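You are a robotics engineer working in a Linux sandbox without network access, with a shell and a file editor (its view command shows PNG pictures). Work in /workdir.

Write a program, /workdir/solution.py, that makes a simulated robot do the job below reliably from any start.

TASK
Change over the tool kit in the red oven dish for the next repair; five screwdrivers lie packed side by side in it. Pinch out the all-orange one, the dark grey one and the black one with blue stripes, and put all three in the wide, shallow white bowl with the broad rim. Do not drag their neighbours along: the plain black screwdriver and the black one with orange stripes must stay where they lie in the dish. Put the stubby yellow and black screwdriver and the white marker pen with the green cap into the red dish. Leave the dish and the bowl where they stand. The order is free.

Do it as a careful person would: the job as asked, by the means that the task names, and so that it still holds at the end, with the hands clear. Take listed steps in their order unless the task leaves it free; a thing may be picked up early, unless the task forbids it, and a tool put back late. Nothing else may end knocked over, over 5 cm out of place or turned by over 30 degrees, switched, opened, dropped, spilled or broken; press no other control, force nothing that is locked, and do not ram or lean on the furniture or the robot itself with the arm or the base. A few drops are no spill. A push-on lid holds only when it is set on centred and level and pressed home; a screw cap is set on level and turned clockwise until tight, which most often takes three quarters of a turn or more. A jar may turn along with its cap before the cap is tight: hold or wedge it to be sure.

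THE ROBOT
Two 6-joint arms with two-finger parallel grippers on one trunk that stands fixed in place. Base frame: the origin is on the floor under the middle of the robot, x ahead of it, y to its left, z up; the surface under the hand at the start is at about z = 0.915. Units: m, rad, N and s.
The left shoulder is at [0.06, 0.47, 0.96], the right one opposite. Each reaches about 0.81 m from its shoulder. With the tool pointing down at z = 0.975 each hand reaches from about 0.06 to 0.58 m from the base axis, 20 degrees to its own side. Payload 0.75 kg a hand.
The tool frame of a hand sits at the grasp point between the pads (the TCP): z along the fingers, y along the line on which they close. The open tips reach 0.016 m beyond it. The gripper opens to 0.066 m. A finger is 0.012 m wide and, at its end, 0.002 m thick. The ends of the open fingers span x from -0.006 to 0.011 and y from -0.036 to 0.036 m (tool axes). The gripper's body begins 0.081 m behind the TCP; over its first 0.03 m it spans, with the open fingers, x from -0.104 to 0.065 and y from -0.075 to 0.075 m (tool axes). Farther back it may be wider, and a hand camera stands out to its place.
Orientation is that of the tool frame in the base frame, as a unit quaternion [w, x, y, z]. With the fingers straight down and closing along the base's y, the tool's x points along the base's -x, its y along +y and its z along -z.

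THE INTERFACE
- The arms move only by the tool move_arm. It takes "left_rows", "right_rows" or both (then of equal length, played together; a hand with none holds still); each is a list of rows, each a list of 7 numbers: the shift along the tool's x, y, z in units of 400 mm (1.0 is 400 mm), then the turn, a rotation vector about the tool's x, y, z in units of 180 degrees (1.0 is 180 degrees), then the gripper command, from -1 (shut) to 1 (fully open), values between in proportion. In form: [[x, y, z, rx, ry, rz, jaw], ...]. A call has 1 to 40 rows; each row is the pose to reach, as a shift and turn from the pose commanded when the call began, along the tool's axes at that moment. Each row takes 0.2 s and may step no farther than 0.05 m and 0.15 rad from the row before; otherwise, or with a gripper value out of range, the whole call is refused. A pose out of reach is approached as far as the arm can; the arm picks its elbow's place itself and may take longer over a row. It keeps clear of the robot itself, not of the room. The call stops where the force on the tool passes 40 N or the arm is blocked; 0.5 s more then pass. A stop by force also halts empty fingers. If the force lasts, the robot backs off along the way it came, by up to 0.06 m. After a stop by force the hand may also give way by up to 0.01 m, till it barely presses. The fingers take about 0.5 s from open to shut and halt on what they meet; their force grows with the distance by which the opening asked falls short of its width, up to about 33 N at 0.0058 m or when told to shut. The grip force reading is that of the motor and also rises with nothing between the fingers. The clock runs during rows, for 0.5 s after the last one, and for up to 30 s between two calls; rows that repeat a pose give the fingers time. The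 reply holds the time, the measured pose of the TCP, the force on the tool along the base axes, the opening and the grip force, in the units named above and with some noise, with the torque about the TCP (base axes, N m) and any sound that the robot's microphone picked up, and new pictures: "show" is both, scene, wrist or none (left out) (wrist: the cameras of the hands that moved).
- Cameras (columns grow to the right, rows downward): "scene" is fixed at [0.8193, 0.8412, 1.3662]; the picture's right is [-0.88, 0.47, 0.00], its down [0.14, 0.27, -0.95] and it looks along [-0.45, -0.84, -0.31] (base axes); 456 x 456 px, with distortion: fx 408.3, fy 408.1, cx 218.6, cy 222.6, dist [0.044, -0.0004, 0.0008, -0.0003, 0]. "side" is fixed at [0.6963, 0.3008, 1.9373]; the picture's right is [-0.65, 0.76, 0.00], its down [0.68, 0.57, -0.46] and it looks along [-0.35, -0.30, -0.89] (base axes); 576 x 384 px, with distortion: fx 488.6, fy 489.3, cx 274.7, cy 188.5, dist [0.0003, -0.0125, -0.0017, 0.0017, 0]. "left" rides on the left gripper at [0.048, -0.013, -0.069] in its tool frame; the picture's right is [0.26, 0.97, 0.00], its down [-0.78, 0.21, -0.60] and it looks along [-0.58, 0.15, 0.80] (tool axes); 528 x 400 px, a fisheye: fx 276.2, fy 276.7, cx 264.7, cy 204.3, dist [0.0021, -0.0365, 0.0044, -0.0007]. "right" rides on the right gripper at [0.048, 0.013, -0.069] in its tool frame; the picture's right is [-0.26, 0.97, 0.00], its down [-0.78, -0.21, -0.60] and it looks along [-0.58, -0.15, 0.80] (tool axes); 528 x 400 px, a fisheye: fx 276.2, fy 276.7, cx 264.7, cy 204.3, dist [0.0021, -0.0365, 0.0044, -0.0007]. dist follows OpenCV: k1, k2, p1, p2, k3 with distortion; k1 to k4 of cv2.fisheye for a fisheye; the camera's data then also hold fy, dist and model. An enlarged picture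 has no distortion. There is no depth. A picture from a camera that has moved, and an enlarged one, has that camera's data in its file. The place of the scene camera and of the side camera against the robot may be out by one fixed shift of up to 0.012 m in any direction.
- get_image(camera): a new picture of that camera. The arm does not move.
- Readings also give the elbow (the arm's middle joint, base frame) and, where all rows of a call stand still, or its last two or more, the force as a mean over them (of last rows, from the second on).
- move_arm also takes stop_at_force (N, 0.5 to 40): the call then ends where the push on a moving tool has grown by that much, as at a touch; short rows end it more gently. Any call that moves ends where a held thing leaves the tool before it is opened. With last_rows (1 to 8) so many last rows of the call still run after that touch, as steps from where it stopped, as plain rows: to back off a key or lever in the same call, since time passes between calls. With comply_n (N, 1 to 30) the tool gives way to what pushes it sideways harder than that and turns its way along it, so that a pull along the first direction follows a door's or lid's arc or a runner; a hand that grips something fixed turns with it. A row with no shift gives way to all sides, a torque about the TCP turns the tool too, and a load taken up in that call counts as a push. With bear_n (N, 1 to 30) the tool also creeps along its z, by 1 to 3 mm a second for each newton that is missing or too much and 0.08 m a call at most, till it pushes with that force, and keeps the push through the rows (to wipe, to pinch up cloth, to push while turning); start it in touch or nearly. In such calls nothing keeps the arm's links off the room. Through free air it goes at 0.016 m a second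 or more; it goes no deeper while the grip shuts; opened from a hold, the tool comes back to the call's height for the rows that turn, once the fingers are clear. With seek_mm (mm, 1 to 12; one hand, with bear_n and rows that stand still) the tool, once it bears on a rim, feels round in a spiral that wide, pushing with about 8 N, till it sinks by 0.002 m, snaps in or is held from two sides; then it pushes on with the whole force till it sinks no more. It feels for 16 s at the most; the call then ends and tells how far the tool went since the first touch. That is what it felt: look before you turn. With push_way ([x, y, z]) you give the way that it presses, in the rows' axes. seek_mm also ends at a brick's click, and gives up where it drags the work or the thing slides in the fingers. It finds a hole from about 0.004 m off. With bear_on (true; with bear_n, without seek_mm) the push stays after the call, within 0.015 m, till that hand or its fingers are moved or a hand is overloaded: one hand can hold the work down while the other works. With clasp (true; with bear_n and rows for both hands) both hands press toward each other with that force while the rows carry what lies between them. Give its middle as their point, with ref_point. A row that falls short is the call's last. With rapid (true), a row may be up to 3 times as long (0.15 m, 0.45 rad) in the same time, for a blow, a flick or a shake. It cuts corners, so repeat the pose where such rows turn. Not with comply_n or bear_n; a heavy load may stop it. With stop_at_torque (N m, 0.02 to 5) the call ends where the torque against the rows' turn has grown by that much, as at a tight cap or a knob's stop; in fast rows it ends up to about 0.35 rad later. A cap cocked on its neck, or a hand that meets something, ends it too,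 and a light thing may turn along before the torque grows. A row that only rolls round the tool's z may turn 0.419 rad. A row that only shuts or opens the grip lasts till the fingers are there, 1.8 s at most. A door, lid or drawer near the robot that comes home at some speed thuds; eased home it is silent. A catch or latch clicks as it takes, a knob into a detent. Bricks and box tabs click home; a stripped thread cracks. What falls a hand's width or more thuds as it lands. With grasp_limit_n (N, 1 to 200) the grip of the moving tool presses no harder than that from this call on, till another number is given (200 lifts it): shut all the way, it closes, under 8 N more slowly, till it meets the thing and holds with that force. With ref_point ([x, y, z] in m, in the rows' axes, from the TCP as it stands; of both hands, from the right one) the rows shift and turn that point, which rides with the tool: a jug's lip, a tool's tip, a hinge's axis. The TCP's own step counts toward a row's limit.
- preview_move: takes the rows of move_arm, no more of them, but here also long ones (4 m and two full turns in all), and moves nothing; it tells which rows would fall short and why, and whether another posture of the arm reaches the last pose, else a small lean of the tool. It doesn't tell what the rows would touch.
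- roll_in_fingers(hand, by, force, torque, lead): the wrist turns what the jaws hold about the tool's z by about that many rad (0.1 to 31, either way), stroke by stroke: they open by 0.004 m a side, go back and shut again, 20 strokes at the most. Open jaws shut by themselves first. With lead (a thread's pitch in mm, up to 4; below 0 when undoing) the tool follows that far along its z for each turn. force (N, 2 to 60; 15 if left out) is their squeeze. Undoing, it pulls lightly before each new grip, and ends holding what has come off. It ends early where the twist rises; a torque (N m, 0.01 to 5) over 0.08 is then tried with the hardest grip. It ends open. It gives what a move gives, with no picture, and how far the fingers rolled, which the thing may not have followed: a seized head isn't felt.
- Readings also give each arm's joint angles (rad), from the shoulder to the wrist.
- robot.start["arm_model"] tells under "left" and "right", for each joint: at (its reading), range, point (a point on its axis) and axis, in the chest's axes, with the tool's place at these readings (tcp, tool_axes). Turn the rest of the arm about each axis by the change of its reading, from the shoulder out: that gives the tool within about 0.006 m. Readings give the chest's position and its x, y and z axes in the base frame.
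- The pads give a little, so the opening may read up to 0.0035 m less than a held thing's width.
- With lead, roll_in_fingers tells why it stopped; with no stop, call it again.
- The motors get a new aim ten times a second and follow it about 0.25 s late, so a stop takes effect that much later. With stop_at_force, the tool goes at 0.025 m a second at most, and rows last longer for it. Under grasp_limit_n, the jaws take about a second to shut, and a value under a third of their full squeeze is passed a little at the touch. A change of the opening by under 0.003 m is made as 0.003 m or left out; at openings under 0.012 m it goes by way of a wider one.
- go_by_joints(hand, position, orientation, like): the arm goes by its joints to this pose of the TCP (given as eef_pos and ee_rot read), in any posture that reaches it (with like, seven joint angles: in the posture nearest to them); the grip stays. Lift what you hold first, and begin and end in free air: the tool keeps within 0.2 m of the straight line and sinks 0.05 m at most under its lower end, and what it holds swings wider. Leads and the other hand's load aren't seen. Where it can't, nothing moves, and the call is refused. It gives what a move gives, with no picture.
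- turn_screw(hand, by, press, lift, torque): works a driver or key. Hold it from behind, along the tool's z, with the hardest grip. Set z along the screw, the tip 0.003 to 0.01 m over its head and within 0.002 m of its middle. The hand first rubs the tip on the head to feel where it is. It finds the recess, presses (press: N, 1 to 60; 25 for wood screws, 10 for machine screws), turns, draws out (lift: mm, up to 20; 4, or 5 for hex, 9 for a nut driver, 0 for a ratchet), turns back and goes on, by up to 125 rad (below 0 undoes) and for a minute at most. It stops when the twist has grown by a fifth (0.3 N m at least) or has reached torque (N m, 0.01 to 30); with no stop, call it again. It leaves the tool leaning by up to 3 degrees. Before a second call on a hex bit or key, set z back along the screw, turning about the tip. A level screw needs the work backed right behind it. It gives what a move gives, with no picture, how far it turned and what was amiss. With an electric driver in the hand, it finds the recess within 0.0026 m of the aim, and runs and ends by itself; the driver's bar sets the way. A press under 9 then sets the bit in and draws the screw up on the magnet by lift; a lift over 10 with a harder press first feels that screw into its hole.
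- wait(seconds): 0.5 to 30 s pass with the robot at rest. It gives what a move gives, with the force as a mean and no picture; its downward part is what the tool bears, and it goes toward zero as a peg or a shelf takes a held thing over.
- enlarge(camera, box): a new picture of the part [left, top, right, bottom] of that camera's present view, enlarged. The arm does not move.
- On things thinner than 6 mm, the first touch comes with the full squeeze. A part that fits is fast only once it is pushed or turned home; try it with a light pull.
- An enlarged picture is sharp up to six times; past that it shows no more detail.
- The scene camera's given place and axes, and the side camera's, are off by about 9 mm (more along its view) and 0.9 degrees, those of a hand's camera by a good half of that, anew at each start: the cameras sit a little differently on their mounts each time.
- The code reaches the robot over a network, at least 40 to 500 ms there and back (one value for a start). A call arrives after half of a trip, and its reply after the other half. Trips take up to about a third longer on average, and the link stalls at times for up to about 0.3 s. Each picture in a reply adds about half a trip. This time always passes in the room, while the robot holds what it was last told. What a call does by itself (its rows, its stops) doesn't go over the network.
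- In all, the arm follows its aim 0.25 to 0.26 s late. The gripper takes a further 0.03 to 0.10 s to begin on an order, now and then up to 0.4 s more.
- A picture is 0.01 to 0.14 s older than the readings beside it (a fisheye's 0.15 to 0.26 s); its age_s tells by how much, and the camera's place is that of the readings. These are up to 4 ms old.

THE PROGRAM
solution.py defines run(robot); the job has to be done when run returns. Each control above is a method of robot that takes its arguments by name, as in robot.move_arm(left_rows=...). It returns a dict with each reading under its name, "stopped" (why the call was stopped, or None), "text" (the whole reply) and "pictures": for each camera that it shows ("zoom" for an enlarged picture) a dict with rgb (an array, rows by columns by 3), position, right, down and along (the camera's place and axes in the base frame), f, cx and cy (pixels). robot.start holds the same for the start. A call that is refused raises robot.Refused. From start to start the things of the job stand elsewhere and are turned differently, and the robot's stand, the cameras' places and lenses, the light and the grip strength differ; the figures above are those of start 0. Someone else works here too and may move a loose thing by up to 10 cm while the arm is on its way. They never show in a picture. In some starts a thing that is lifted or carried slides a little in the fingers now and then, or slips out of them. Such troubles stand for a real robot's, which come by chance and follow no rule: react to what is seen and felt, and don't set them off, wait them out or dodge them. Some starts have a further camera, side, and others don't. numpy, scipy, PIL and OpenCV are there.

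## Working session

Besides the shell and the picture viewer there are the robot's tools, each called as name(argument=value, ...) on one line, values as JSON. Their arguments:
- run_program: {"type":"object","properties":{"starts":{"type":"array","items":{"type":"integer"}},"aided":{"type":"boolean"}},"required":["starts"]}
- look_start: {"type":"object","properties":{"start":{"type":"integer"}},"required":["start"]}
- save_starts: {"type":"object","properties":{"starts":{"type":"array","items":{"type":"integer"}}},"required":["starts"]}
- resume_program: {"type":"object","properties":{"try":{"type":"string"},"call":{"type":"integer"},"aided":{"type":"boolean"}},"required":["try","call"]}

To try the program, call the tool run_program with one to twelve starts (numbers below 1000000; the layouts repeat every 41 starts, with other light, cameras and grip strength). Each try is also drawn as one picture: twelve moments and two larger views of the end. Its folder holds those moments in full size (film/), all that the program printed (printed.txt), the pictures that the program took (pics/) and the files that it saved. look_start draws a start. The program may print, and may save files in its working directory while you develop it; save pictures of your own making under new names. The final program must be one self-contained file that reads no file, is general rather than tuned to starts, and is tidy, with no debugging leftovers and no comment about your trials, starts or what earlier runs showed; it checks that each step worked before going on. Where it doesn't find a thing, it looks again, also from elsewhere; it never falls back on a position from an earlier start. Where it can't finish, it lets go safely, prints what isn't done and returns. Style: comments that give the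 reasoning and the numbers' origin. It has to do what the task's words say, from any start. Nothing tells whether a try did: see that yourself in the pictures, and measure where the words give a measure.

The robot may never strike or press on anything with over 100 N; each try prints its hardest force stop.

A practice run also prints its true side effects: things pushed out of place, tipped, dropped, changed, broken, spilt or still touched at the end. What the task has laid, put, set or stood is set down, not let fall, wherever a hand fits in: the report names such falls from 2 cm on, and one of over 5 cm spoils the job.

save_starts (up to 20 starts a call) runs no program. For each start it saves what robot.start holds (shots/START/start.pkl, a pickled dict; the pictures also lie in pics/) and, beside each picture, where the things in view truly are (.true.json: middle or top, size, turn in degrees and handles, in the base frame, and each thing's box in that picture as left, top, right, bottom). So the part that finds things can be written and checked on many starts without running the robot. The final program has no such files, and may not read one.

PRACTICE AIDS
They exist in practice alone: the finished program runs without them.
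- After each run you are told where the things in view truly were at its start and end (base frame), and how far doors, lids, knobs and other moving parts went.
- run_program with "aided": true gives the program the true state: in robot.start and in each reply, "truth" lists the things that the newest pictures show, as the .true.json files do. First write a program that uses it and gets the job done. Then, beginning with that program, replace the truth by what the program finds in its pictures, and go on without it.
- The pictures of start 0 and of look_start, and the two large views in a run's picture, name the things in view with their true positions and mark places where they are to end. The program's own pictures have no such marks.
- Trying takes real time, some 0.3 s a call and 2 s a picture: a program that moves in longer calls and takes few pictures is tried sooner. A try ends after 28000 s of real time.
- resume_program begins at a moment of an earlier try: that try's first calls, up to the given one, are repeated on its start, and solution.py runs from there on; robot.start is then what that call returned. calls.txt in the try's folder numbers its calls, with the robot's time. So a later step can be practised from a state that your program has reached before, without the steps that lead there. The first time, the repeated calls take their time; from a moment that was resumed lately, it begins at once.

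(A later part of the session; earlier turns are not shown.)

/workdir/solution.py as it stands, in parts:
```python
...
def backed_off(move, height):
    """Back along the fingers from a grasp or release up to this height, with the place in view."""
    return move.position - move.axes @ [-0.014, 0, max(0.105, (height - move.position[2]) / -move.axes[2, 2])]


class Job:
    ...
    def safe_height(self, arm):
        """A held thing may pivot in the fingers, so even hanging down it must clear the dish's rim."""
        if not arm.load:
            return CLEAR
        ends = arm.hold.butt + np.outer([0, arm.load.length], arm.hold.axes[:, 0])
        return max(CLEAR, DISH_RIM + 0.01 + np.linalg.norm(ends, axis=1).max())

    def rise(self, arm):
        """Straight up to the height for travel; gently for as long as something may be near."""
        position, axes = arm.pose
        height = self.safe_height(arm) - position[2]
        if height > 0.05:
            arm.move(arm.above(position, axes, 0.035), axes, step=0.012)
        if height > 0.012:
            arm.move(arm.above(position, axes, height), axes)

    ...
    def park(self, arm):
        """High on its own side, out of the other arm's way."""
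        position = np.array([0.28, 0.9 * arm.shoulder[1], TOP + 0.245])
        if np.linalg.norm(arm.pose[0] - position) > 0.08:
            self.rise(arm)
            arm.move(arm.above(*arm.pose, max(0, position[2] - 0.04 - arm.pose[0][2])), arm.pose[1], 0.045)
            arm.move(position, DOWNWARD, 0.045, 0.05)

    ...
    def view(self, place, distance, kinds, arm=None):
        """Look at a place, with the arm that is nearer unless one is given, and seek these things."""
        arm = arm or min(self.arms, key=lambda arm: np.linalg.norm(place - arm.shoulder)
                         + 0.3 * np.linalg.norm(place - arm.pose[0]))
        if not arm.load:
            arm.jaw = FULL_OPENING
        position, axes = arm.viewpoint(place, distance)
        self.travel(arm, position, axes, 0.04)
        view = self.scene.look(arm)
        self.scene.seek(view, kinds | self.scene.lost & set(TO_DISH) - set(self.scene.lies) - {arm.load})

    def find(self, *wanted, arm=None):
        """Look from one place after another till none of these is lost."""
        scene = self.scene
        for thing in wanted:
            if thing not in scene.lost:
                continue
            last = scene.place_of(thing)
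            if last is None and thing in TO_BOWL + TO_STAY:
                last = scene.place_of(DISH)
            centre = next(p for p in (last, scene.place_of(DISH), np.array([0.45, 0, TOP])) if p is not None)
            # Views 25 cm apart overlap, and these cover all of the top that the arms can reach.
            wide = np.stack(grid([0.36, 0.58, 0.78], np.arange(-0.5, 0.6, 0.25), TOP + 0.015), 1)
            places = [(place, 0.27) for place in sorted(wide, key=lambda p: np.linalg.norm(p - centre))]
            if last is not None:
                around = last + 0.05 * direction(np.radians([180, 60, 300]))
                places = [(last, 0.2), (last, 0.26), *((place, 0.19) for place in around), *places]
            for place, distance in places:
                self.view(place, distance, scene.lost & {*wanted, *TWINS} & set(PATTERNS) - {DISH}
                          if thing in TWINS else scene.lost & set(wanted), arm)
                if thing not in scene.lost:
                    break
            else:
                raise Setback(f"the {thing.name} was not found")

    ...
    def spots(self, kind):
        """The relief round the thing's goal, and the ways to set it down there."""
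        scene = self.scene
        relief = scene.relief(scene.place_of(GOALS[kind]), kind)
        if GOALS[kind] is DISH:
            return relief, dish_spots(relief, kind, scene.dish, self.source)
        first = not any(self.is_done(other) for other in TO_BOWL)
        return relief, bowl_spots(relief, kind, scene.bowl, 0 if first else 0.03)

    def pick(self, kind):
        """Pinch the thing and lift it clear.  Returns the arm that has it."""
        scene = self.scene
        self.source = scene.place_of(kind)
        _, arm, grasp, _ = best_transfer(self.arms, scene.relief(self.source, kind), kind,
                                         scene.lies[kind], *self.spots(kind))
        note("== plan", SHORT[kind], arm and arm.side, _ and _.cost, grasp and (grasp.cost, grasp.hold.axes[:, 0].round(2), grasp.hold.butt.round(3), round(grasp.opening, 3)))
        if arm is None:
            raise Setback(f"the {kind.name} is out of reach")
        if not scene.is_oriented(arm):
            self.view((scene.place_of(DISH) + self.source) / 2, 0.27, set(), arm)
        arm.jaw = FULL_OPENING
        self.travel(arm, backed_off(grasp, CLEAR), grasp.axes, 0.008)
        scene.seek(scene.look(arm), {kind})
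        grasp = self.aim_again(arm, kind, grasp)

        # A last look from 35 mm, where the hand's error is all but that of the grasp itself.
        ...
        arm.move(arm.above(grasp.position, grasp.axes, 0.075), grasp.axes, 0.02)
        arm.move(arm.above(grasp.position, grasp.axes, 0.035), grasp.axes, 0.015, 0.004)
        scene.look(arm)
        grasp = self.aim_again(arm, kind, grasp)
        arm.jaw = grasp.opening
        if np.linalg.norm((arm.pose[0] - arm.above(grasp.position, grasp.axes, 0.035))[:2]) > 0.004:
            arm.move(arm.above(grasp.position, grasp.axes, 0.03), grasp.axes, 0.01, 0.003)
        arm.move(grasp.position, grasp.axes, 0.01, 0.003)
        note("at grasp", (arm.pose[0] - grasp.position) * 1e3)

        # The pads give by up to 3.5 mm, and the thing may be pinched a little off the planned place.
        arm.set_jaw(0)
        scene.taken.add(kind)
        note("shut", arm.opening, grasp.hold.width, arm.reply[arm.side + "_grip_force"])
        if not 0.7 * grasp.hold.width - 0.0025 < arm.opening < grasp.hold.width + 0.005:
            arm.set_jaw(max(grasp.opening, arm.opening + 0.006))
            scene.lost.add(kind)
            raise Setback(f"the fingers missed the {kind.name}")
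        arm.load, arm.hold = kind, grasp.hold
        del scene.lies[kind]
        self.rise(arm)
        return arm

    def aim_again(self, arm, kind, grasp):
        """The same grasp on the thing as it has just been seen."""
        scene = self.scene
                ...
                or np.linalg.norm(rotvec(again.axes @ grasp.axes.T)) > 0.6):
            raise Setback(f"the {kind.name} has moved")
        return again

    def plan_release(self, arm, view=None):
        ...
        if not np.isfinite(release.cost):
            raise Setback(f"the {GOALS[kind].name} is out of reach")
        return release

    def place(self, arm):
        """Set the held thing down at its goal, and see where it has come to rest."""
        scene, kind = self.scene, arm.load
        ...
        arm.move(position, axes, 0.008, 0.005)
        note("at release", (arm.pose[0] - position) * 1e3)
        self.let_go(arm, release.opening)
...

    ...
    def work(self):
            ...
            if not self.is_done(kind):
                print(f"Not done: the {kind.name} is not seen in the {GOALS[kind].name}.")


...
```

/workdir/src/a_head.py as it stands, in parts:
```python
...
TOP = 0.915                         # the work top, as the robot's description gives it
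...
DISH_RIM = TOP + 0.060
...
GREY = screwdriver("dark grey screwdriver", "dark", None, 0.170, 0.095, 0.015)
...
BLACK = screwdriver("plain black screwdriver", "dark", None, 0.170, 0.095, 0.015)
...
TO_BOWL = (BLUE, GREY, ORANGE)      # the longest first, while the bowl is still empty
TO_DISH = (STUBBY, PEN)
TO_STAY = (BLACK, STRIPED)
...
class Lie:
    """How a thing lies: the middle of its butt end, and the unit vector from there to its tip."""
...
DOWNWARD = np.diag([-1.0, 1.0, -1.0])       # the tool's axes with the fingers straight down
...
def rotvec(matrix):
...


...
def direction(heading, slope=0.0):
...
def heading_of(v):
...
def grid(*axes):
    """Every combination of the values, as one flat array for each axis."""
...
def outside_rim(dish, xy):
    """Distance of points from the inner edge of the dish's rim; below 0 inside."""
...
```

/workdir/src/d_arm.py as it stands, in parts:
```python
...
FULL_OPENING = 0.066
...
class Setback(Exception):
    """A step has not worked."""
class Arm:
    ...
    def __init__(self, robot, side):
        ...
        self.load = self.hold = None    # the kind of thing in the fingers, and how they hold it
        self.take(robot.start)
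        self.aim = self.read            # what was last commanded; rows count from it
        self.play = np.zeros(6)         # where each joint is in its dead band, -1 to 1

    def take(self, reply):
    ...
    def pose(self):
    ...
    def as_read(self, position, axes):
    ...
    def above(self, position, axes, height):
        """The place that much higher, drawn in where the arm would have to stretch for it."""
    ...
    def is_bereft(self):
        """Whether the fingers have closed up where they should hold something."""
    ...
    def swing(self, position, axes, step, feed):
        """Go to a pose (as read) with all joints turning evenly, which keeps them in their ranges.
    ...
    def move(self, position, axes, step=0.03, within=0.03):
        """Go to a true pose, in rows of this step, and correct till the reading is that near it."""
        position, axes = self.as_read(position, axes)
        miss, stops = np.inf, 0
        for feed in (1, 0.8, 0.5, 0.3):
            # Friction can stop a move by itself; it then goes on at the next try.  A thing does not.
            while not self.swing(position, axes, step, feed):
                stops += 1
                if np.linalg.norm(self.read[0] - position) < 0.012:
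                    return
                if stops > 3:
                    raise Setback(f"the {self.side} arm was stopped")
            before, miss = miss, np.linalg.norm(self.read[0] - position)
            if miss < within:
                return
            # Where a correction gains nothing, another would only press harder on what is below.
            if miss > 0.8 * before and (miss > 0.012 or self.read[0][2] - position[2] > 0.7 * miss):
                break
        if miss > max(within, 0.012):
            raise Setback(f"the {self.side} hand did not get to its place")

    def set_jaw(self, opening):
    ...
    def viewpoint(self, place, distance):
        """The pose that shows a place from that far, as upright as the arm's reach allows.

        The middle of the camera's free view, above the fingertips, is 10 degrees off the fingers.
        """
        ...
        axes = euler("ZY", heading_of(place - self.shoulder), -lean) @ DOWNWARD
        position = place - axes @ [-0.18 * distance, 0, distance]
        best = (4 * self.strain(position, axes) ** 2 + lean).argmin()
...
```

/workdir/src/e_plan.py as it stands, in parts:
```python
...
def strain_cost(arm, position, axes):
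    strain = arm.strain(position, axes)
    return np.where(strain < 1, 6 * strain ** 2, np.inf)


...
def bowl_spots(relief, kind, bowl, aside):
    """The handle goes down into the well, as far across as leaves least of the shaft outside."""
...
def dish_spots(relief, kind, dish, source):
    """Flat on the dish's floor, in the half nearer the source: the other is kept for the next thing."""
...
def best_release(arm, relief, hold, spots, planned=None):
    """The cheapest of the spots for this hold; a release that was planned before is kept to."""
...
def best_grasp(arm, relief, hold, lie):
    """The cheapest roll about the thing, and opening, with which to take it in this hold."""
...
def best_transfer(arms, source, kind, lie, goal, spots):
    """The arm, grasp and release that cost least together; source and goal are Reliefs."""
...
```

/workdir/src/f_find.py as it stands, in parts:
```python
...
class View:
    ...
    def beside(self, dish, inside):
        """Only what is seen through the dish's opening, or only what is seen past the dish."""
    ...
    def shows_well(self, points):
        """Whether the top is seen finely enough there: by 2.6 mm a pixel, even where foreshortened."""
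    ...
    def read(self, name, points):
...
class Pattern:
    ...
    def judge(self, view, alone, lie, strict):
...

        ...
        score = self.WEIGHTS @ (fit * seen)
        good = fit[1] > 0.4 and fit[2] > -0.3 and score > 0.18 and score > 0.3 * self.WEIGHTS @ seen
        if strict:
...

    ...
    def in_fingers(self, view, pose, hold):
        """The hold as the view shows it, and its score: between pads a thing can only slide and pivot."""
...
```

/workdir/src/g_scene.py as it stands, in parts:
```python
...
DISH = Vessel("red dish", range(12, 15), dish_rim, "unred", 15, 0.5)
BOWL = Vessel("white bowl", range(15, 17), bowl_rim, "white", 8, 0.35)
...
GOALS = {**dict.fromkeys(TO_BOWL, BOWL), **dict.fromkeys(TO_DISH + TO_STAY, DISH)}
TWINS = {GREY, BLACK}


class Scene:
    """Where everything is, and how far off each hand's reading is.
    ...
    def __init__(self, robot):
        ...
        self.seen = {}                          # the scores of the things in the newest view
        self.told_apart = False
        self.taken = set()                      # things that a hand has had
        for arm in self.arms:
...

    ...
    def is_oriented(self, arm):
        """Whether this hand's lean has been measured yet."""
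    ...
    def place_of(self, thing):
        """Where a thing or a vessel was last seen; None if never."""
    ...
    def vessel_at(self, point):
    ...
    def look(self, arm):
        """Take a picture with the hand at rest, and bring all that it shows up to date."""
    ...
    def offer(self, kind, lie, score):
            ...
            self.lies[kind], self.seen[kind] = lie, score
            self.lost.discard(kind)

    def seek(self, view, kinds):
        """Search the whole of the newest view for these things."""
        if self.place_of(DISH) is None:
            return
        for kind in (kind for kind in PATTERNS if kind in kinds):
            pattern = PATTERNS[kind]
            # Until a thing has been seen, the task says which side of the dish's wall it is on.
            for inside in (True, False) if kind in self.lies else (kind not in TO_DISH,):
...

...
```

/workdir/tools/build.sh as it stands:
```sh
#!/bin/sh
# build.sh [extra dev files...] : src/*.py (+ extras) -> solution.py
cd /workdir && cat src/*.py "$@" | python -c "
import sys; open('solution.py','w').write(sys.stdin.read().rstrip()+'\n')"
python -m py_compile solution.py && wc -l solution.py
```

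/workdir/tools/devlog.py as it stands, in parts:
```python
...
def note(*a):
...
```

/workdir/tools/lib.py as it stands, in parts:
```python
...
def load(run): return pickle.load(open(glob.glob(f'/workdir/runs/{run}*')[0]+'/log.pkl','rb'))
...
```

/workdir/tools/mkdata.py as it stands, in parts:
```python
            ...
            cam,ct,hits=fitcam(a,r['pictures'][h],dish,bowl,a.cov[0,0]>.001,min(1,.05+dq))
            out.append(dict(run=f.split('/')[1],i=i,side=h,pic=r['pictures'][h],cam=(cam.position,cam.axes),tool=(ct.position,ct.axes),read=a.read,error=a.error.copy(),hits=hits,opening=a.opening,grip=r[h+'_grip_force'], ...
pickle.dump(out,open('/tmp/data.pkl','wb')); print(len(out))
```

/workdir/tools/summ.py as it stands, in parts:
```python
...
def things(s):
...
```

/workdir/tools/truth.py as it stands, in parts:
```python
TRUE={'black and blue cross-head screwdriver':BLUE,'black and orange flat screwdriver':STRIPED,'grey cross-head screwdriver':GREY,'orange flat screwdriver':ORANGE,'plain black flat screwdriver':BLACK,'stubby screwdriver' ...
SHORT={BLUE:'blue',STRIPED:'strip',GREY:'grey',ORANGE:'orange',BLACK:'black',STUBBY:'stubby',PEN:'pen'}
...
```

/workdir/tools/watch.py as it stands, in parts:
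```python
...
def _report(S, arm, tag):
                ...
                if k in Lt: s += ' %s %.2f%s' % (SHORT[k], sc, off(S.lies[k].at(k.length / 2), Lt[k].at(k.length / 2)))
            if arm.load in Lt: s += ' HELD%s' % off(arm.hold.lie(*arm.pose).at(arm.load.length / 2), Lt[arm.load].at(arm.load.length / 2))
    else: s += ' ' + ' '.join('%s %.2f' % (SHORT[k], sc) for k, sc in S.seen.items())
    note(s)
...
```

View /workdir/view/a.png

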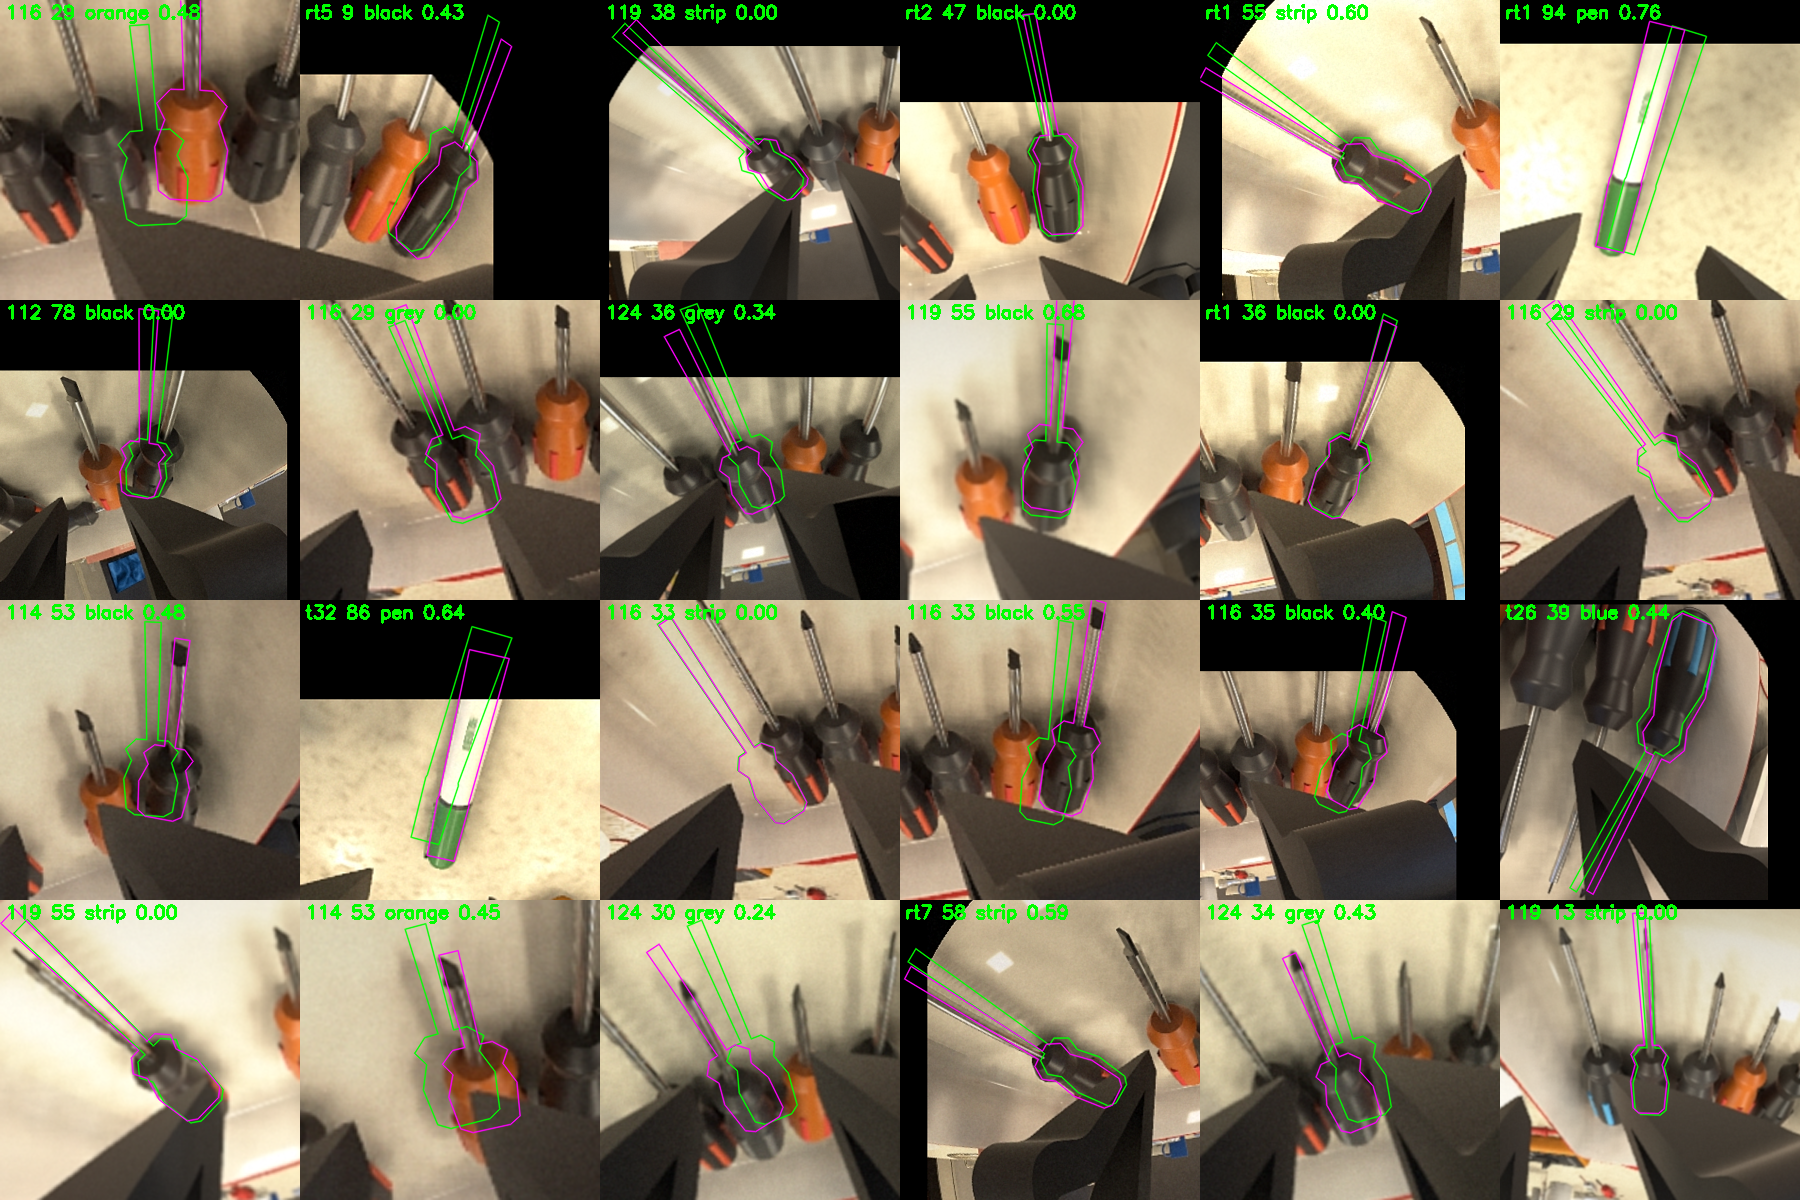

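```bash
cd /workdir && python - <<'EOF'
p='/workdir/src/f_find.py'; s=open(p).read()
s=s.replace("good = fit[1] > 0.4 and fit[2] > -0.3 and score > 0.18 and score > 0.3 * self.WEIGHTS @ seen","good = fit[1] > 0.4 and score > max(0.15, 0.25 * self.WEIGHTS @ seen)")
open(p,'w').write(s)

p='/workdir/src/d_arm.py'; s=open(p).read()
s=s.replace('''        self.take(robot.start)
''','''        self.snags = []                 # poses that it tried and could not get to
        self.take(robot.start)
''')
s=s.replace('''        position, axes = self.as_read(position, axes)
        miss, stops = np.inf, 0
        for feed in (1, 0.8, 0.5, 0.3):
            # Friction can stop a move by itself; it then goes on at the next try.  A thing does not.
            while not self.swing(position, axes, step, feed):
                stops += 1
                if np.linalg.norm(self.read[0] - position) < 0.012:
                    return
                if stops > 3:
                    raise Setback(f"the {self.side} arm was stopped")
            before, miss = miss, np.linalg.norm(self.read[0] - position)
            if miss < within:
                return
            # Where a correction gains nothing, another would only press harder on what is below.
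            if miss > 0.8 * before and (miss > 0.012 or self.read[0][2] - position[2] > 0.7 * miss):
                break
        if miss > max(within, 0.012):
            raise Setback(f"the {self.side} hand did not get to its place")
''','''        miss = np.inf
        for feed in (1, 0.8, 0.5, 0.3):
            # Friction alone can stop a move by force; unlike a thing, it lets the next one get on.
            whole = self.swing(*self.as_read(position, axes), step, feed)
            before, off = miss, self.pose[0] - position
            miss = np.linalg.norm(off)
            if miss < (within if whole else 0.012):
                return
            # Where a correction gains nothing, another would only press harder on what is below.
            if miss > max(0.8 * before, before - 0.01) and (miss > 0.012 or off[2] > 0.7 * miss):
                break
        if miss > max(within, 0.012):
            self.snags.append((position, axes))
            raise Setback(f"the {self.side} hand did not get to its place")
''')
s=s.replace("position = place - axes @ [-0.18 * distance, 0, distance]","position = place - axes @ [-0.14 * distance, 0, distance]").replace("is 10 degrees off the fingers","is 8 degrees off the fingers")
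open(p,'w').write(s)

p='/workdir/src/e_plan.py'; s=open(p).read()
s=s.replace('''    strain = arm.strain(position, axes)
    return np.where(strain < 1, 6 * strain ** 2, np.inf)
''','''    """Cost of how hard each pose is for the arm; one like a pose that has failed is shunned."""
    strain = arm.strain(position, axes)
    cost = np.where(strain < 1, 6 * strain ** 2, np.inf)
    for at, leaning in arm.snags:
        cost += 20 * ((np.linalg.norm(position - at, axis=1) < 0.05)
                      & (np.linalg.norm(rotvec(axes @ leaning.T), axis=1) < 0.35))
    return cost
''')
open(p,'w').write(s)

p='/workdir/src/g_scene.py'; s=open(p).read()
s=s.replace('''        self.told_apart = False
''','''        self.swept = {}                         # the cells of the top where each was sought in vain
        self.told_apart = False
''')
s=s.replace('''TWINS = {GREY, BLACK}
''','''TWINS = {GREY, BLACK}
# The top, as far as the arms reach over it.
CELLS = np.stack(grid(np.arange(0.24, 0.86, 0.03), np.arange(-0.6, 0.61, 0.03), TOP + 0.015), 1)
''')
s=s.replace('''            self.lost.discard(kind)

    def seek''','''            self.lost.discard(kind)
            self.swept.pop(kind, None)

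    def seek''')
s=s.replace('''        for kind in (kind for kind in PATTERNS if kind in kinds):
            pattern = PATTERNS[kind]
''','''        around = CELLS[:, None] + 0.05 * direction(np.arange(8) * np.pi / 4)
        swept = (np.isfinite(view.beside(self.dish, False).read("value", around))
                 & view.shows_well(around)).all(1) | (outside_rim(self.dish, CELLS) < 0)
        for kind in (kind for kind in PATTERNS if kind in kinds):
            pattern = PATTERNS[kind]
            self.swept[kind] = self.swept.get(kind, False) | swept
''')
open(p,'w').write(s)
EOF
cat > src/h_job.py <<'EOF'


# ----------------------------------------------------------------------------------------------
# The job
# ----------------------------------------------------------------------------------------------

CLEAR = DISH_RIM + 0.065        # the empty hand travels above this, well over all that is in play
TRIES = 7                       # for each thing


def backed_off(move, height):
    """Back along the fingers from a grasp or release up to this height, with the place in view."""
    return move.position - move.axes @ [-0.014, 0, max(0.105, (height - move.position[2]) / -move.axes[2, 2])]


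class Job:
    def __init__(self, robot):
        self.scene = Scene(robot)
        self.arms = self.scene.arms
        self.grasp = None       # the newest one
        self.shy = set()        # things that the hand could not see as it came for them

    def is_done(self, kind):
        scene = self.scene
        return kind in set(scene.lies) - scene.lost and scene.vessel_at(scene.place_of(kind)) is GOALS[kind]

    # Getting about

    def safe_height(self, arm):
        """A held thing may pivot in the fingers, so even hanging down it must clear the dish's rim."""
        if not arm.load:
            return CLEAR
        ends = arm.hold.butt + np.outer([0, arm.load.length], arm.hold.axes[:, 0])
        return max(CLEAR, DISH_RIM + 0.01 + np.linalg.norm(ends, axis=1).max())

    def rise(self, arm):
        """Straight up to the height for travel; gently for as long as something may be near."""
        position, axes = arm.pose
        height = self.safe_height(arm) - position[2]
        if height > 0.05:
            arm.move(arm.above(position, axes, 0.035), axes, step=0.012)
        if height > 0.012:
            arm.move(arm.above(position, axes, height), axes)

    def travel(self, arm, position, axes, within):
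        for other in self.arms:
            if other is not arm:
                self.park(other)
        self.rise(arm)
        height = self.safe_height(arm) - position[2]
        arm.move(arm.above(position, axes, max(height, 0)), axes, 0.03 if arm.load else 0.045, within)

    def park(self, arm):
        """High on its own side, out of the other arm's way."""
        position = np.array([0.28, 0.9 * arm.shoulder[1], TOP + 0.245])
        if np.linalg.norm(arm.pose[0] - position) > 0.08:
            self.rise(arm)
            arm.move(arm.above(*arm.pose, max(0, position[2] - 0.04 - arm.pose[0][2])), arm.pose[1], 0.045)
            arm.move(position, DOWNWARD, 0.045, 0.05)

    # Looking

    def view(self, place, distance, kinds, arm=None):
        """Look at a place, with the arm that is nearer unless one is given, and seek these things."""
        scene = self.scene
        arm = arm or min(self.arms, key=lambda arm: np.linalg.norm(place - arm.shoulder)
                         + 0.3 * np.linalg.norm(place - arm.pose[0]))
        if not arm.load:
            arm.jaw = FULL_OPENING
        self.travel(arm, *arm.viewpoint(place, distance), 0.04)
        view = scene.look(arm)
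        scene.seek(view, kinds | {kind for kind in TO_DISH if kind in scene.lost and kind not in scene.lies})

    def places_to_look(self, thing):
        """Places and distances: round where it should be, then wherever no view has reached yet."""
        scene = self.scene
        last, dish = scene.place_of(thing), scene.place_of(DISH)
        if last is None and thing in TO_BOWL + TO_STAY:
            last = dish
        if last is not None:
            yield from ((last, 0.22), (last, 0.28))
            yield from ((last + 0.05 * way, 0.19) for way in direction(np.radians([180, 60, 300])))
        centre = next(place for place in (last, dish, CELLS.mean(0)) if place is not None)
        worth = np.exp(-np.linalg.norm(CELLS - centre, axis=1) / 0.2)
        # A view from 27 cm takes in some 15 cm round its place, so these overlap.
        places = list(np.stack(grid([0.38, 0.58, 0.76], np.arange(-0.48, 0.5, 0.24), TOP + 0.015), 1))
        while places:
            unseen = worth * (1.02 - scene.swept.get(thing, False))
            gains = [unseen[np.linalg.norm(CELLS - place, axis=1) < 0.15].sum() for place in places]
            yield places.pop(np.argmax(gains)), 0.27

    def find(self, *wanted, arm=None):
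        """Look from one place after another till none of these is lost."""
        for thing in wanted:
            places = self.places_to_look(thing)
            while thing in self.scene.lost:
                place = next(places, None)
                if place is None:
                    raise Setback(f"the {thing.name} was not found")
                self.view(*place, self.scene.lost & set(wanted), arm)

    # Moving one thing

    def spots(self, kind, source):
        """The relief round the thing's goal, and the ways to set it down there."""
        scene = self.scene
        relief = scene.relief(scene.place_of(GOALS[kind]), kind)
        if GOALS[kind] is DISH:
            return relief, dish_spots(relief, kind, scene.dish, source)
        first = not any(self.is_done(other) for other in TO_BOWL)
        return relief, bowl_spots(relief, kind, scene.bowl, 0 if first else 0.03)

    def pick(self, kind):
        """Pinch the thing and lift it clear.  Returns the arm that has it."""
        scene = self.scene
        source = scene.place_of(kind)
        _, arm, grasp, _ = best_transfer(self.arms, scene.relief(source, kind), kind,
                                         scene.lies[kind], *self.spots(kind, source))
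        if arm is None:
            raise Setback(f"the {kind.name} is out of reach")
        note("== plan", SHORT[kind], arm.side, _.cost, grasp.cost, grasp.hold.axes[:, 0].round(2), grasp.hold.butt.round(3), grasp.axes[:, 2].round(2))
        if not scene.is_oriented(arm):
            self.view((scene.place_of(DISH) + source) / 2, 0.27, set(), arm)
        arm.jaw = FULL_OPENING
        self.travel(arm, backed_off(grasp, CLEAR), grasp.axes, 0.008)
        scene.seek(scene.look(arm), {kind})
        if kind not in scene.seen and kind not in self.shy:
            self.shy.add(kind)
            scene.lost.add(kind)
        grasp = self.aim_again(arm, kind, grasp)

        # A last look from 35 mm, where the hand's error is all but that of the grasp itself.
        arm.jaw = grasp.opening
        arm.move(arm.above(grasp.position, grasp.axes, 0.075), grasp.axes, 0.02)
        arm.move(arm.above(grasp.position, grasp.axes, 0.035), grasp.axes, 0.015, 0.004)
        scene.look(arm)
        grasp = self.aim_again(arm, kind, grasp)
        arm.jaw = grasp.opening
        if np.linalg.norm((arm.pose[0] - arm.above(grasp.position, grasp.axes, 0.035))[:2]) > 0.004:
            arm.move(arm.above(grasp.position, grasp.axes, 0.03), grasp.axes, 0.01, 0.003)
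        scene.lost.add(kind)        # whatever happens now, it has to be seen again
        scene.taken.add(kind)
        arm.move(grasp.position, grasp.axes, 0.01, 0.003)
        note("at grasp", ((arm.pose[0] - grasp.position) * 1e3).round(1))

        # The pads give by up to 3.5 mm, and the thing may be pinched a little off the planned place.
        arm.set_jaw(0)
        note("shut", arm.opening, grasp.hold.width, arm.reply[arm.side + "_grip_force"])
        if not 0.7 * grasp.hold.width - 0.0025 < arm.opening < grasp.hold.width + 0.005:
            arm.snags.append((grasp.position, grasp.axes))
            arm.set_jaw(max(grasp.opening, arm.opening + 0.006))
            raise Setback(f"the fingers missed the {kind.name}")
        arm.load, arm.hold, self.grasp = kind, grasp.hold, grasp
        scene.lost.discard(kind)
        del scene.lies[kind]
        self.rise(arm)
        return arm

    def aim_again(self, arm, kind, grasp):
        """The same grasp on the thing as it has just been seen."""
        scene = self.scene
        if kind in scene.lost:
            raise Setback(f"the {kind.name} is not seen where it was")
        lie = scene.lies[kind]
        again = best_grasp(arm, scene.relief(lie.at(kind.balance), kind), grasp.hold, lie)
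        note("again", kind in scene.seen, again.cost, ((again.position - grasp.position) * 1e3).round(1))
        if (np.linalg.norm(again.position - grasp.position) > 0.025 or again.cost > grasp.cost + 40
                or np.linalg.norm(rotvec(again.axes @ grasp.axes.T)) > 0.6):
            raise Setback(f"the {kind.name} has moved")
        return again

    def plan_release(self, arm, planned=None):
        kind = arm.load
        self.find(GOALS[kind], arm=arm)
        relief, spots = self.spots(kind, self.grasp.position)
        release = best_release(arm, relief, arm.hold, spots, planned)
        note("release", release.cost, release.position)
        if not np.isfinite(release.cost):
            raise Setback(f"the {GOALS[kind].name} is out of reach")
        return release

    def check_hold(self, arm):
        """Look how the thing sits in the fingers now."""
        view, hold = self.scene.look(arm), arm.hold
        arm.hold, score = PATTERNS[arm.load].in_fingers(view, arm.pose, hold)
        note("inhand", score, np.degrees(rotvec(arm.hold.axes @ hold.axes.T)[1]), ((arm.hold.butt - hold.butt) * 1e3).round(1))

    def place(self, arm):
        """Set the held thing down at its goal, and see where it has come to rest."""
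        kind, release = arm.load, self.plan_release(arm)
        for _ in range(3):
            self.travel(arm, backed_off(release, self.safe_height(arm)), release.axes, 0.015)
            self.check_hold(arm)
            planned, release = release, self.plan_release(arm, release)
            if np.linalg.norm(rotvec(release.axes @ planned.axes.T)) < 0.3:
                break
        self.set_down(arm, release)
        self.view(self.scene.place_of(GOALS[kind]), 0.19, {kind}, arm)

    def set_down(self, arm, release):
        position, axes = release.position, release.axes
        arm.move(arm.above(position, axes, 0.075), axes, 0.02)
        arm.move(arm.above(position, axes, 0.03), axes, 0.015, 0.006)
        arm.move(position, axes, 0.008, 0.005)
        note("at release", ((arm.pose[0] - position) * 1e3).round(1))
        self.unload(arm)
        arm.set_jaw(release.opening)
        self.rise(arm)

    def unload(self, arm):
        """The thing leaves the hand here, and is lost till it is seen again."""
        kind, arm.load = arm.load, None
        lie = arm.hold.lie(*arm.pose)
        if arm.pose[0][2] > DISH_RIM + 0.03:
            lie = Lie(np.r_[lie.butt[:2], TOP + 0.02], direction(heading_of(lie.axis)))
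        self.scene.lies[kind] = lie
        self.scene.lost.add(kind)

    def transfer(self, kind):
        for _ in range(TRIES):
            try:
                arm = next((arm for arm in self.arms if arm.load), None)
                if arm is None:
                    self.find(DISH, BOWL, kind)
                    if self.is_done(kind):
                        return
                    arm = self.pick(kind)
                self.place(arm)
            except Setback as setback:
                note("SETBACK", setback)
                for arm in self.arms:
                    if arm.is_bereft():
                        self.unload(arm)

    def work(self):
        self.find(DISH, *TO_BOWL, *TO_STAY)
        for _ in range(2):
            for kind in TO_BOWL + TO_DISH:
                self.transfer(kind)
        for arm in self.arms:
            self.park(arm)
        for kind in TO_BOWL + TO_DISH:
            if not self.is_done(kind):
                print(f"Not done: the {kind.name} is not seen in the {GOALS[kind].name}.")


def run(robot):
    Job(robot).work()
EOF
python - <<'EOF'
p='/workdir/tools/watch.py'; s=open(p).read()
s=s.replace("Lt[arm.load].at(arm.load.length / 2))\n","Lt[arm.load].at(arm.load.length / 2)) + ' slope %.0f tilt %s' % (np.degrees(np.arcsin(arm.hold.lie(*arm.pose).axis[2])), [t.get('tilt') for t in ts if TRUE.get(t['name']) is arm.load][0])\n")
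open(p,'w').write(s)
EOF
tools/build.sh tools/truth.py tools/watch.py tools/devlog.py; python - <<'EOF'
import pickle
L=pickle.load(open('/workdir/runs/014_start0/log.pkl','rb')); print([t for t in L[18][2]['truth'] if 'blue' in t['name']])
EOF
```

```text
1610 solution.py
[{'name': 'black and blue cross-head screwdriver', 'centre': [0.547, -0.117, 1.112], 'size': [0.2, 0.028, 0.032], 'yaw': -103.0, 'tilt': 26, 'foot_top_z': [1.078, 1.145]}]
```

run_program(starts=[4,26,34,37,108,112], aided=true)

```text
start 4: the program ran to its end; ended at 288 s after 137 calls; force stops 0; side effects: none; picture: runs/015_start4/film.png
truly, at the start (base frame, m): grey cross-head screwdriver middle [0.382, -0.07, 0.936], turned -90.0 degrees; pasta bowl middle [0.649, -0.069, 0.937], turned 179.0 degrees; black and blue cross-head screwdriver middle [0.45, -0.08, 0.937], turned -90.0 degrees; orange flat screwdriver middle [0.347, -0.065, 0.935], turned -90.0 degrees; stubby screwdriver middle [0.644, -0.27, 0.931], turned -101.0 degrees; oven dish middle [0.38, -0.08, 0.945], turned -90.0 degrees; marker pen middle [0.412, 0.139, 0.924], turned 11.0 degrees; plain black flat screwdriver middle [0.312, -0.07, 0.936], turned -90.0 degrees; black and orange flat screwdriver middle [0.416, -0.078, 0.935], turned -90.0 degrees; long cross-head screwdriver middle [0.528, 0.563, 0.928], turned -87.0 degrees; probe thermometer middle [0.575, 0.555, 0.923], turned -90.0 degrees; black probe middle [0.589, 0.295, 0.921], turned 180.0 degrees; multimeter dial middle [0.579, 0.22, 0.95], turned to -60.0 degrees (shut -60.0, open 60.0); multimeter middle [0.6, 0.22, 0.93], turned -90.0 degrees
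truly, at the end (base frame, m): grey cross-head screwdriver middle [0.567, -0.052, 0.972], turned -172.0 degrees; pasta bowl middle [0.649, -0.069, 0.937], turned 179.0 degrees; black and blue cross-head screwdriver middle [0.599, -0.079, 0.954], turned -176.0 degrees; orange flat screwdriver middle [0.622, -0.105, 0.951], turned -176.0 degrees; stubby screwdriver middle [0.347, -0.127, 0.938], turned 169.0 degrees; oven dish middle [0.381, -0.079, 0.945], turned -90.0 degrees; marker pen middle [0.37, -0.032, 0.93], turned 90.0 degrees; long cross-head screwdriver middle [0.528, 0.563, 0.928], turned -87.0 degrees; multimeter dial middle [0.579, 0.22, 0.95], turned to -60.0 degrees (shut -60.0, open 60.0); probe thermometer middle [0.575, 0.555, 0.923], turned -90.0 degrees; black probe middle [0.589, 0.295, 0.921], turned 180.0 degrees; multimeter middle [0.6, 0.22, 0.93], turned -90.0 degrees
truly, parts that move: multimeter dial turns from -60 (shut) to 60 (open) degrees: -60 at the start, -60 to -60 on the way, -60 at the end; centre right drawer slides from 0 (shut) to 420 (open) mm: 0 at the start, 0 to 0 on the way, 0 at the end

start 26: the program ran to its end; ended at 410 s after 171 calls; force stops 0; side effects: none; picture: runs/015_start26/film.png
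truly, at the start (base frame, m): grey cross-head screwdriver middle [0.382, 0.08, 0.936], turned -90.0 degrees; pasta bowl middle [0.685, 0.071, 0.937], turned 4.0 degrees; black and blue cross-head screwdriver middle [0.45, 0.07, 0.937], turned -90.0 degrees; orange flat screwdriver middle [0.347, 0.085, 0.935], turned -90.0 degrees; stubby screwdriver middle [0.615, -0.138, 0.931], turned 144.0 degrees; oven dish middle [0.38, 0.07, 0.945], turned -90.0 degrees; marker pen middle [0.393, 0.405, 0.924], turned 165.0 degrees; plain black flat screwdriver middle [0.312, 0.08, 0.936], turned -90.0 degrees; black and orange flat screwdriver middle [0.416, 0.072, 0.935], turned -90.0 degrees; multimeter dial middle [0.579, 0.37, 0.95], turned to -60.0 degrees (shut -60.0, open 60.0); red probe middle [0.589, 0.295, 0.921], turned -180.0 degrees; beach towel middle [0.393, -0.698, 0.878], its own corners [[0.208, -0.113, 0.871], [0.209, -1.04, 0.552], [0.548, -1.206, 0.836], [0.865, -0.353, 0.918]], 70% lying open; multimeter middle [0.6, 0.37, 0.93], turned -90.0 degrees; black probe middle [0.589, 0.445, 0.921], turned 180.0 degrees
truly, at the end (base frame, m): grey cross-head screwdriver middle [0.646, 0.101, 0.952], turned 112.0 degrees; pasta bowl middle [0.685, 0.071, 0.937], turned 4.0 degrees; black and blue cross-head screwdriver middle [0.67, 0.126, 0.954], turned 112.0 degrees; orange flat screwdriver middle [0.339, 0.085, 0.933], turned -90.0 degrees; stubby screwdriver middle [0.343, -0.003, 0.935], turned 5.0 degrees; oven dish middle [0.38, 0.07, 0.945], turned -90.0 degrees; marker pen middle [0.444, 0.12, 0.93], turned 90.0 degrees; multimeter dial middle [0.579, 0.37, 0.95], turned to -60.0 degrees (shut -60.0, open 60.0); multimeter middle [0.6, 0.37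, 0.93], turned -90.0 degrees; plain black flat screwdriver middle [0.298, 0.083, 0.934], turned -93.0 degrees; black probe middle [0.589, 0.445, 0.921], turned 180.0 degrees; black and orange flat screwdriver middle [0.407, 0.072, 0.933], turned -90.0 degrees; red probe middle [0.589, 0.295, 0.921], turned -180.0 degrees; beach towel middle [0.393, -0.698, 0.878], its own corners [[0.208, -0.113, 0.871], [0.209, -1.04, 0.552], [0.548, -1.206, 0.836], [0.865, -0.353, 0.918]], 70% lying open
truly, parts that move: multimeter dial turns from -60 (shut) to 60 (open) degrees: -60 at the start, -60 to -60 on the way, -60 at the end
Not done: the all-orange screwdriver is not seen in the white bowl.

start 34: the program ran to its end; ended at 234 s after 113 calls; force stops 0; side effects: none; picture: runs/015_start34/film.png
truly, at the start (base frame, m): grey cross-head screwdriver middle [0.432, -0.07, 0.936], turned -90.0 degrees; pasta bowl middle [0.697, -0.106, 0.937], turned 73.0 degrees; black and blue cross-head screwdriver middle [0.5, -0.08, 0.937], turned -90.0 degrees; orange flat screwdriver middle [0.397, -0.065, 0.935], turned -90.0 degrees; stubby screwdriver middle [0.604, -0.322, 0.931], turned -120.0 degrees; oven dish middle [0.43, -0.08, 0.945], turned -90.0 degrees; marker pen middle [0.47, 0.207, 0.924], turned 41.0 degrees; plain black flat screwdriver middle [0.362, -0.07, 0.936], turned -90.0 degrees; black and orange flat screwdriver middle [0.466, -0.078, 0.935], turned -90.0 degrees; long cross-head screwdriver middle [0.578, 0.563, 0.928], turned -87.0 degrees; probe thermometer middle [0.625, 0.555, 0.923], turned -90.0 degrees
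truly, at the end (base frame, m): grey cross-head screwdriver middle [0.65, -0.136, 0.953], turned -118.0 degrees; pasta bowl middle [0.696, -0.109, 0.937], turned 70.0 degrees; black and blue cross-head screwdriver middle [0.673, -0.161, 0.954], turned -118.0 degrees; orange flat screwdriver middle [0.679, -0.107, 0.969], turned -105.0 degrees; stubby screwdriver middle [0.4, -0.144, 0.935], turned -107.0 degrees; oven dish middle [0.43, -0.08, 0.945], turned -90.0 degrees; marker pen middle [0.403, -0.029, 0.93], turned -90.0 degrees; long cross-head screwdriver middle [0.578, 0.563, 0.928], turned -87.0 degrees
truly, parts that move: centre right drawer slides from 0 (shut) to 420 (open) mm: 0 at the start, 0 to 0 on the way, 0 at the end; multimeter dial turns from -60 (shut) to 60 (open) degrees: -60 at the start, -60 to -60 on the way, -60 at the end; centre left drawer slides from 0 (shut) to 420 (open) mm: 0 at the start, 0 to 0 on the way, 0 at the end

start 37: the program ran to its end; ended at 299 s after 145 calls; force stops 0; side effects: none; picture: runs/015_start37/film.png
truly, at the start (base frame, m): grey cross-head screwdriver middle [0.482, -0.12, 0.936], turned -90.0 degrees; pasta bowl middle [0.72, -0.13, 0.937], turned -90.0 degrees; black and blue cross-head screwdriver middle [0.55, -0.13, 0.937], turned -90.0 degrees; orange flat screwdriver middle [0.447, -0.115, 0.935], turned -90.0 degrees; stubby screwdriver middle [0.772, -0.293, 0.931], turned 155.0 degrees; oven dish middle [0.48, -0.13, 0.945], turned -90.0 degrees; marker pen middle [0.412, 0.203, 0.924], turned 147.0 degrees; plain black flat screwdriver middle [0.412, -0.12, 0.936], turned -90.0 degrees; black and orange flat screwdriver middle [0.516, -0.128, 0.935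], turned -90.0 degrees
truly, at the end (base frame, m): grey cross-head screwdriver middle [0.679, -0.159, 0.953], turned -127.0 degrees; pasta bowl middle [0.72, -0.132, 0.937], turned -91.0 degrees; black and blue cross-head screwdriver middle [0.698, -0.183, 0.954], turned -127.0 degrees; orange flat screwdriver middle [0.67, -0.097, 0.958], turned -159.0 degrees; stubby screwdriver middle [0.469, -0.199, 0.936], turned -178.0 degrees; oven dish middle [0.482, -0.129, 0.945], turned -90.0 degrees; marker pen middle [0.454, 0.287, 0.923], turned 122.0 degrees; multimeter dial middle [0.679, 0.17, 0.95], turned to -60.0 degrees (shut -60.0, open 60.0); plain black flat screwdriver middle [0.406, -0.119, 0.934], turned -90.0 degrees; multimeter middle [0.7, 0.17, 0.93], turned -90.0 degrees; black probe middle [0.689, 0.245, 0.921], turned 180.0 degrees; black and orange flat screwdriver middle [0.509, -0.127, 0.933], turned -85.0 degrees; centre left drawer middle [0.537, 0.132, 0.752], slid to 0.0 (shut 0.0, open 0.42); red probe middle [0.689, 0.095, 0.921], turned -180.0 degrees
truly, parts that move: centre right drawer slides from 0 (shut) to 420 (open) mm: 0 at the start, 0 to 0 on the way, 0 at the end; multimeter dial turns from -60 (shut) to 60 (open) degrees: -60 at the start, -60 to -60 on the way, -60 at the end; centre left drawer slides from 0 (shut) to 420 (open) mm: 0 at the start, 0 to 0 on the way, 0 at the end; outer right drawer slides from 0 (shut) to 420 (open) mm: 0 at the start, 0 to 0 on the way, 0 at the end
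CRASH solution.py", line 1354, in park
    arm.move(arm.above(*arm.pose, max(0, position[2] - 0.04 - arm.pose[0][2])), arm.pose[1], 0.045)
    ~~~~~~~~^^^^^^^^^^^^^^^^^^^^^^^^^^^^^^^^^^^^^^^^^^^^^^^^^^^^^^^^^^^^^^^^^^^^^^^^^^^^^^^^^^^^^^^
  File "solution.py", line 437, in move
    raise Setback(f"the {self.side} hand did not get to its place")
<run_path>.Setback: the left hand did not get to its place

start 108: the program ran to its end; ended at 280 s after 148 calls; force stops 1, the hardest at 40 N; side effects: none; picture: runs/015_start108/film.png
truly, at the start (base frame, m): grey cross-head screwdriver middle [0.382, 0.08, 0.936], turned -90.0 degrees; pasta bowl middle [0.685, 0.071, 0.937], turned 4.0 degrees; black and blue cross-head screwdriver middle [0.45, 0.07, 0.937], turned -90.0 degrees; orange flat screwdriver middle [0.347, 0.085, 0.935], turned -90.0 degrees; stubby screwdriver middle [0.615, -0.138, 0.931], turned 144.0 degrees; oven dish middle [0.38, 0.07, 0.945], turned -90.0 degrees; marker pen middle [0.393, 0.405, 0.924], turned 165.0 degrees; plain black flat screwdriver middle [0.312, 0.08, 0.936], turned -90.0 degrees; black and orange flat screwdriver middle [0.416, 0.072, 0.935], turned -90.0 degrees; beach towel middle [0.393, -0.698, 0.878], its own corners [[0.208, -0.113, 0.871], [0.209, -1.04, 0.552], [0.548, -1.206, 0.836], [0.865, -0.353, 0.918]], 70% lying open; multimeter dial middle [0.579, 0.37, 0.95], turned to -60.0 degrees (shut -60.0, open 60.0); red probe middle [0.589, 0.295, 0.921], turned -180.0 degrees; multimeter middle [0.6, 0.37, 0.93], turned -90.0 degrees
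truly, at the end (base frame, m): grey cross-head screwdriver middle [0.376, 0.082, 0.934], turned -88.0 degrees; pasta bowl middle [0.685, 0.07, 0.937], turned 5.0 degrees; black and blue cross-head screwdriver middle [0.662, 0.127, 0.955], turned 116.0 degrees; orange flat screwdriver middle [0.648, 0.086, 0.949], turned 115.0 degrees; stubby screwdriver middle [0.327, 0.014, 0.938], turned -149.0 degrees; oven dish middle [0.38, 0.07, 0.945], turned -90.0 degrees; marker pen middle [0.455, 0.117, 0.93], turned 89.0 degrees; multimeter dial middle [0.579, 0.37, 0.95], turned to -60.0 degrees (shut -60.0, open 60.0); plain black flat screwdriver middle [0.303, 0.08, 0.934], turned -90.0 degrees; multimeter middle [0.6, 0.37, 0.93], turned -90.0 degrees; black probe middle [0.589, 0.445, 0.921], turned 180.0 degrees; black and orange flat screwdriver middle [0.409, 0.072, 0.933], turned -90.0 degrees; beach towel middle [0.393, -0.698, 0.878], its own corners [[0.208, -0.113, 0.871], [0.209, -1.04, 0.552], [0.548, -1.206, 0.836], [0.865, -0.353, 0.918]], 70% lying open; red probe middle [0.589, 0.295, 0.921], turned -180.0 degrees
truly, parts that move: multimeter dial turns from -60 (shut) to 60 (open) degrees: -60 at the start, -60 to -60 on the way, -60 at the end
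Not done: the dark grey screwdriver is not seen in the white bowl.

start 112: the program ran to its end; ended at 404 s after 184 calls; force stops 0; side effects: grey cross-head screwdriver was let fall 4 cm into its place; picture: runs/015_start112/film.png
truly, at the start (base frame, m): grey cross-head screwdriver middle [0.382, 0.08, 0.936], turned -90.0 degrees; pasta bowl middle [0.653, 0.051, 0.937], turned 93.0 degrees; black and blue cross-head screwdriver middle [0.45, 0.07, 0.937], turned -90.0 degrees; orange flat screwdriver middle [0.347, 0.085, 0.935], turned -90.0 degrees; stubby screwdriver middle [0.576, -0.163, 0.931], turned -8.0 degrees; oven dish middle [0.38, 0.07, 0.945], turned -90.0 degrees; marker pen middle [0.288, 0.35, 0.924], turned 41.0 degrees; plain black flat screwdriver middle [0.312, 0.08, 0.936], turned -90.0 degrees; black and orange flat screwdriver middle [0.416, 0.072, 0.935], turned -90.0 degrees; multimeter dial middle [0.579, 0.37, 0.95], turned to -60.0 degrees (shut -60.0, open 60.0); red probe middle [0.589, 0.295, 0.921], turned -180.0 degrees; multimeter middle [0.6, 0.37, 0.93], turned -90.0 degrees
truly, at the end (base frame, m): grey cross-head screwdriver middle [0.599, 0.073, 0.954], turned -170.0 degrees; pasta bowl middle [0.653, 0.051, 0.937], turned 93.0 degrees; black and blue cross-head screwdriver middle [0.599, 0.042, 0.954], turned -173.0 degrees; orange flat screwdriver middle [0.355, 0.085, 0.933], turned -91.0 degrees; stubby screwdriver middle [0.319, 0.013, 0.935], turned 106.0 degrees; oven dish middle [0.38, 0.07, 0.945], turned -90.0 degrees; marker pen middle [0.395, 0.001, 0.931], turned -91.0 degrees; plain black flat screwdriver middle [0.297, 0.081, 0.934], turned -95.0 degrees; multimeter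 dial middle [0.579, 0.37, 0.95], turned to -60.0 degrees (shut -60.0, open 60.0); multimeter middle [0.6, 0.37, 0.93], turned -90.0 degrees; beach towel middle [0.393, -0.698, 0.878], its own corners [[0.208, -0.113, 0.871], [0.209, -1.04, 0.552], [0.547, -1.206, 0.836], [0.865, -0.353, 0.918]], 70% lying open; black and orange flat screwdriver middle [0.446, 0.076, 0.933], turned -78.0 degrees; black probe middle [0.589, 0.445, 0.921], turned 180.0 degrees; red probe middle [0.589, 0.295, 0.921], turned -180.0 degrees
truly, parts that move: multimeter dial turns from -60 (shut) to 60 (open) degrees: -60 at the start, -60 to -60 on the way, -60 at the end
Not done: the all-orange screwdriver is not seen in the white bowl.
```

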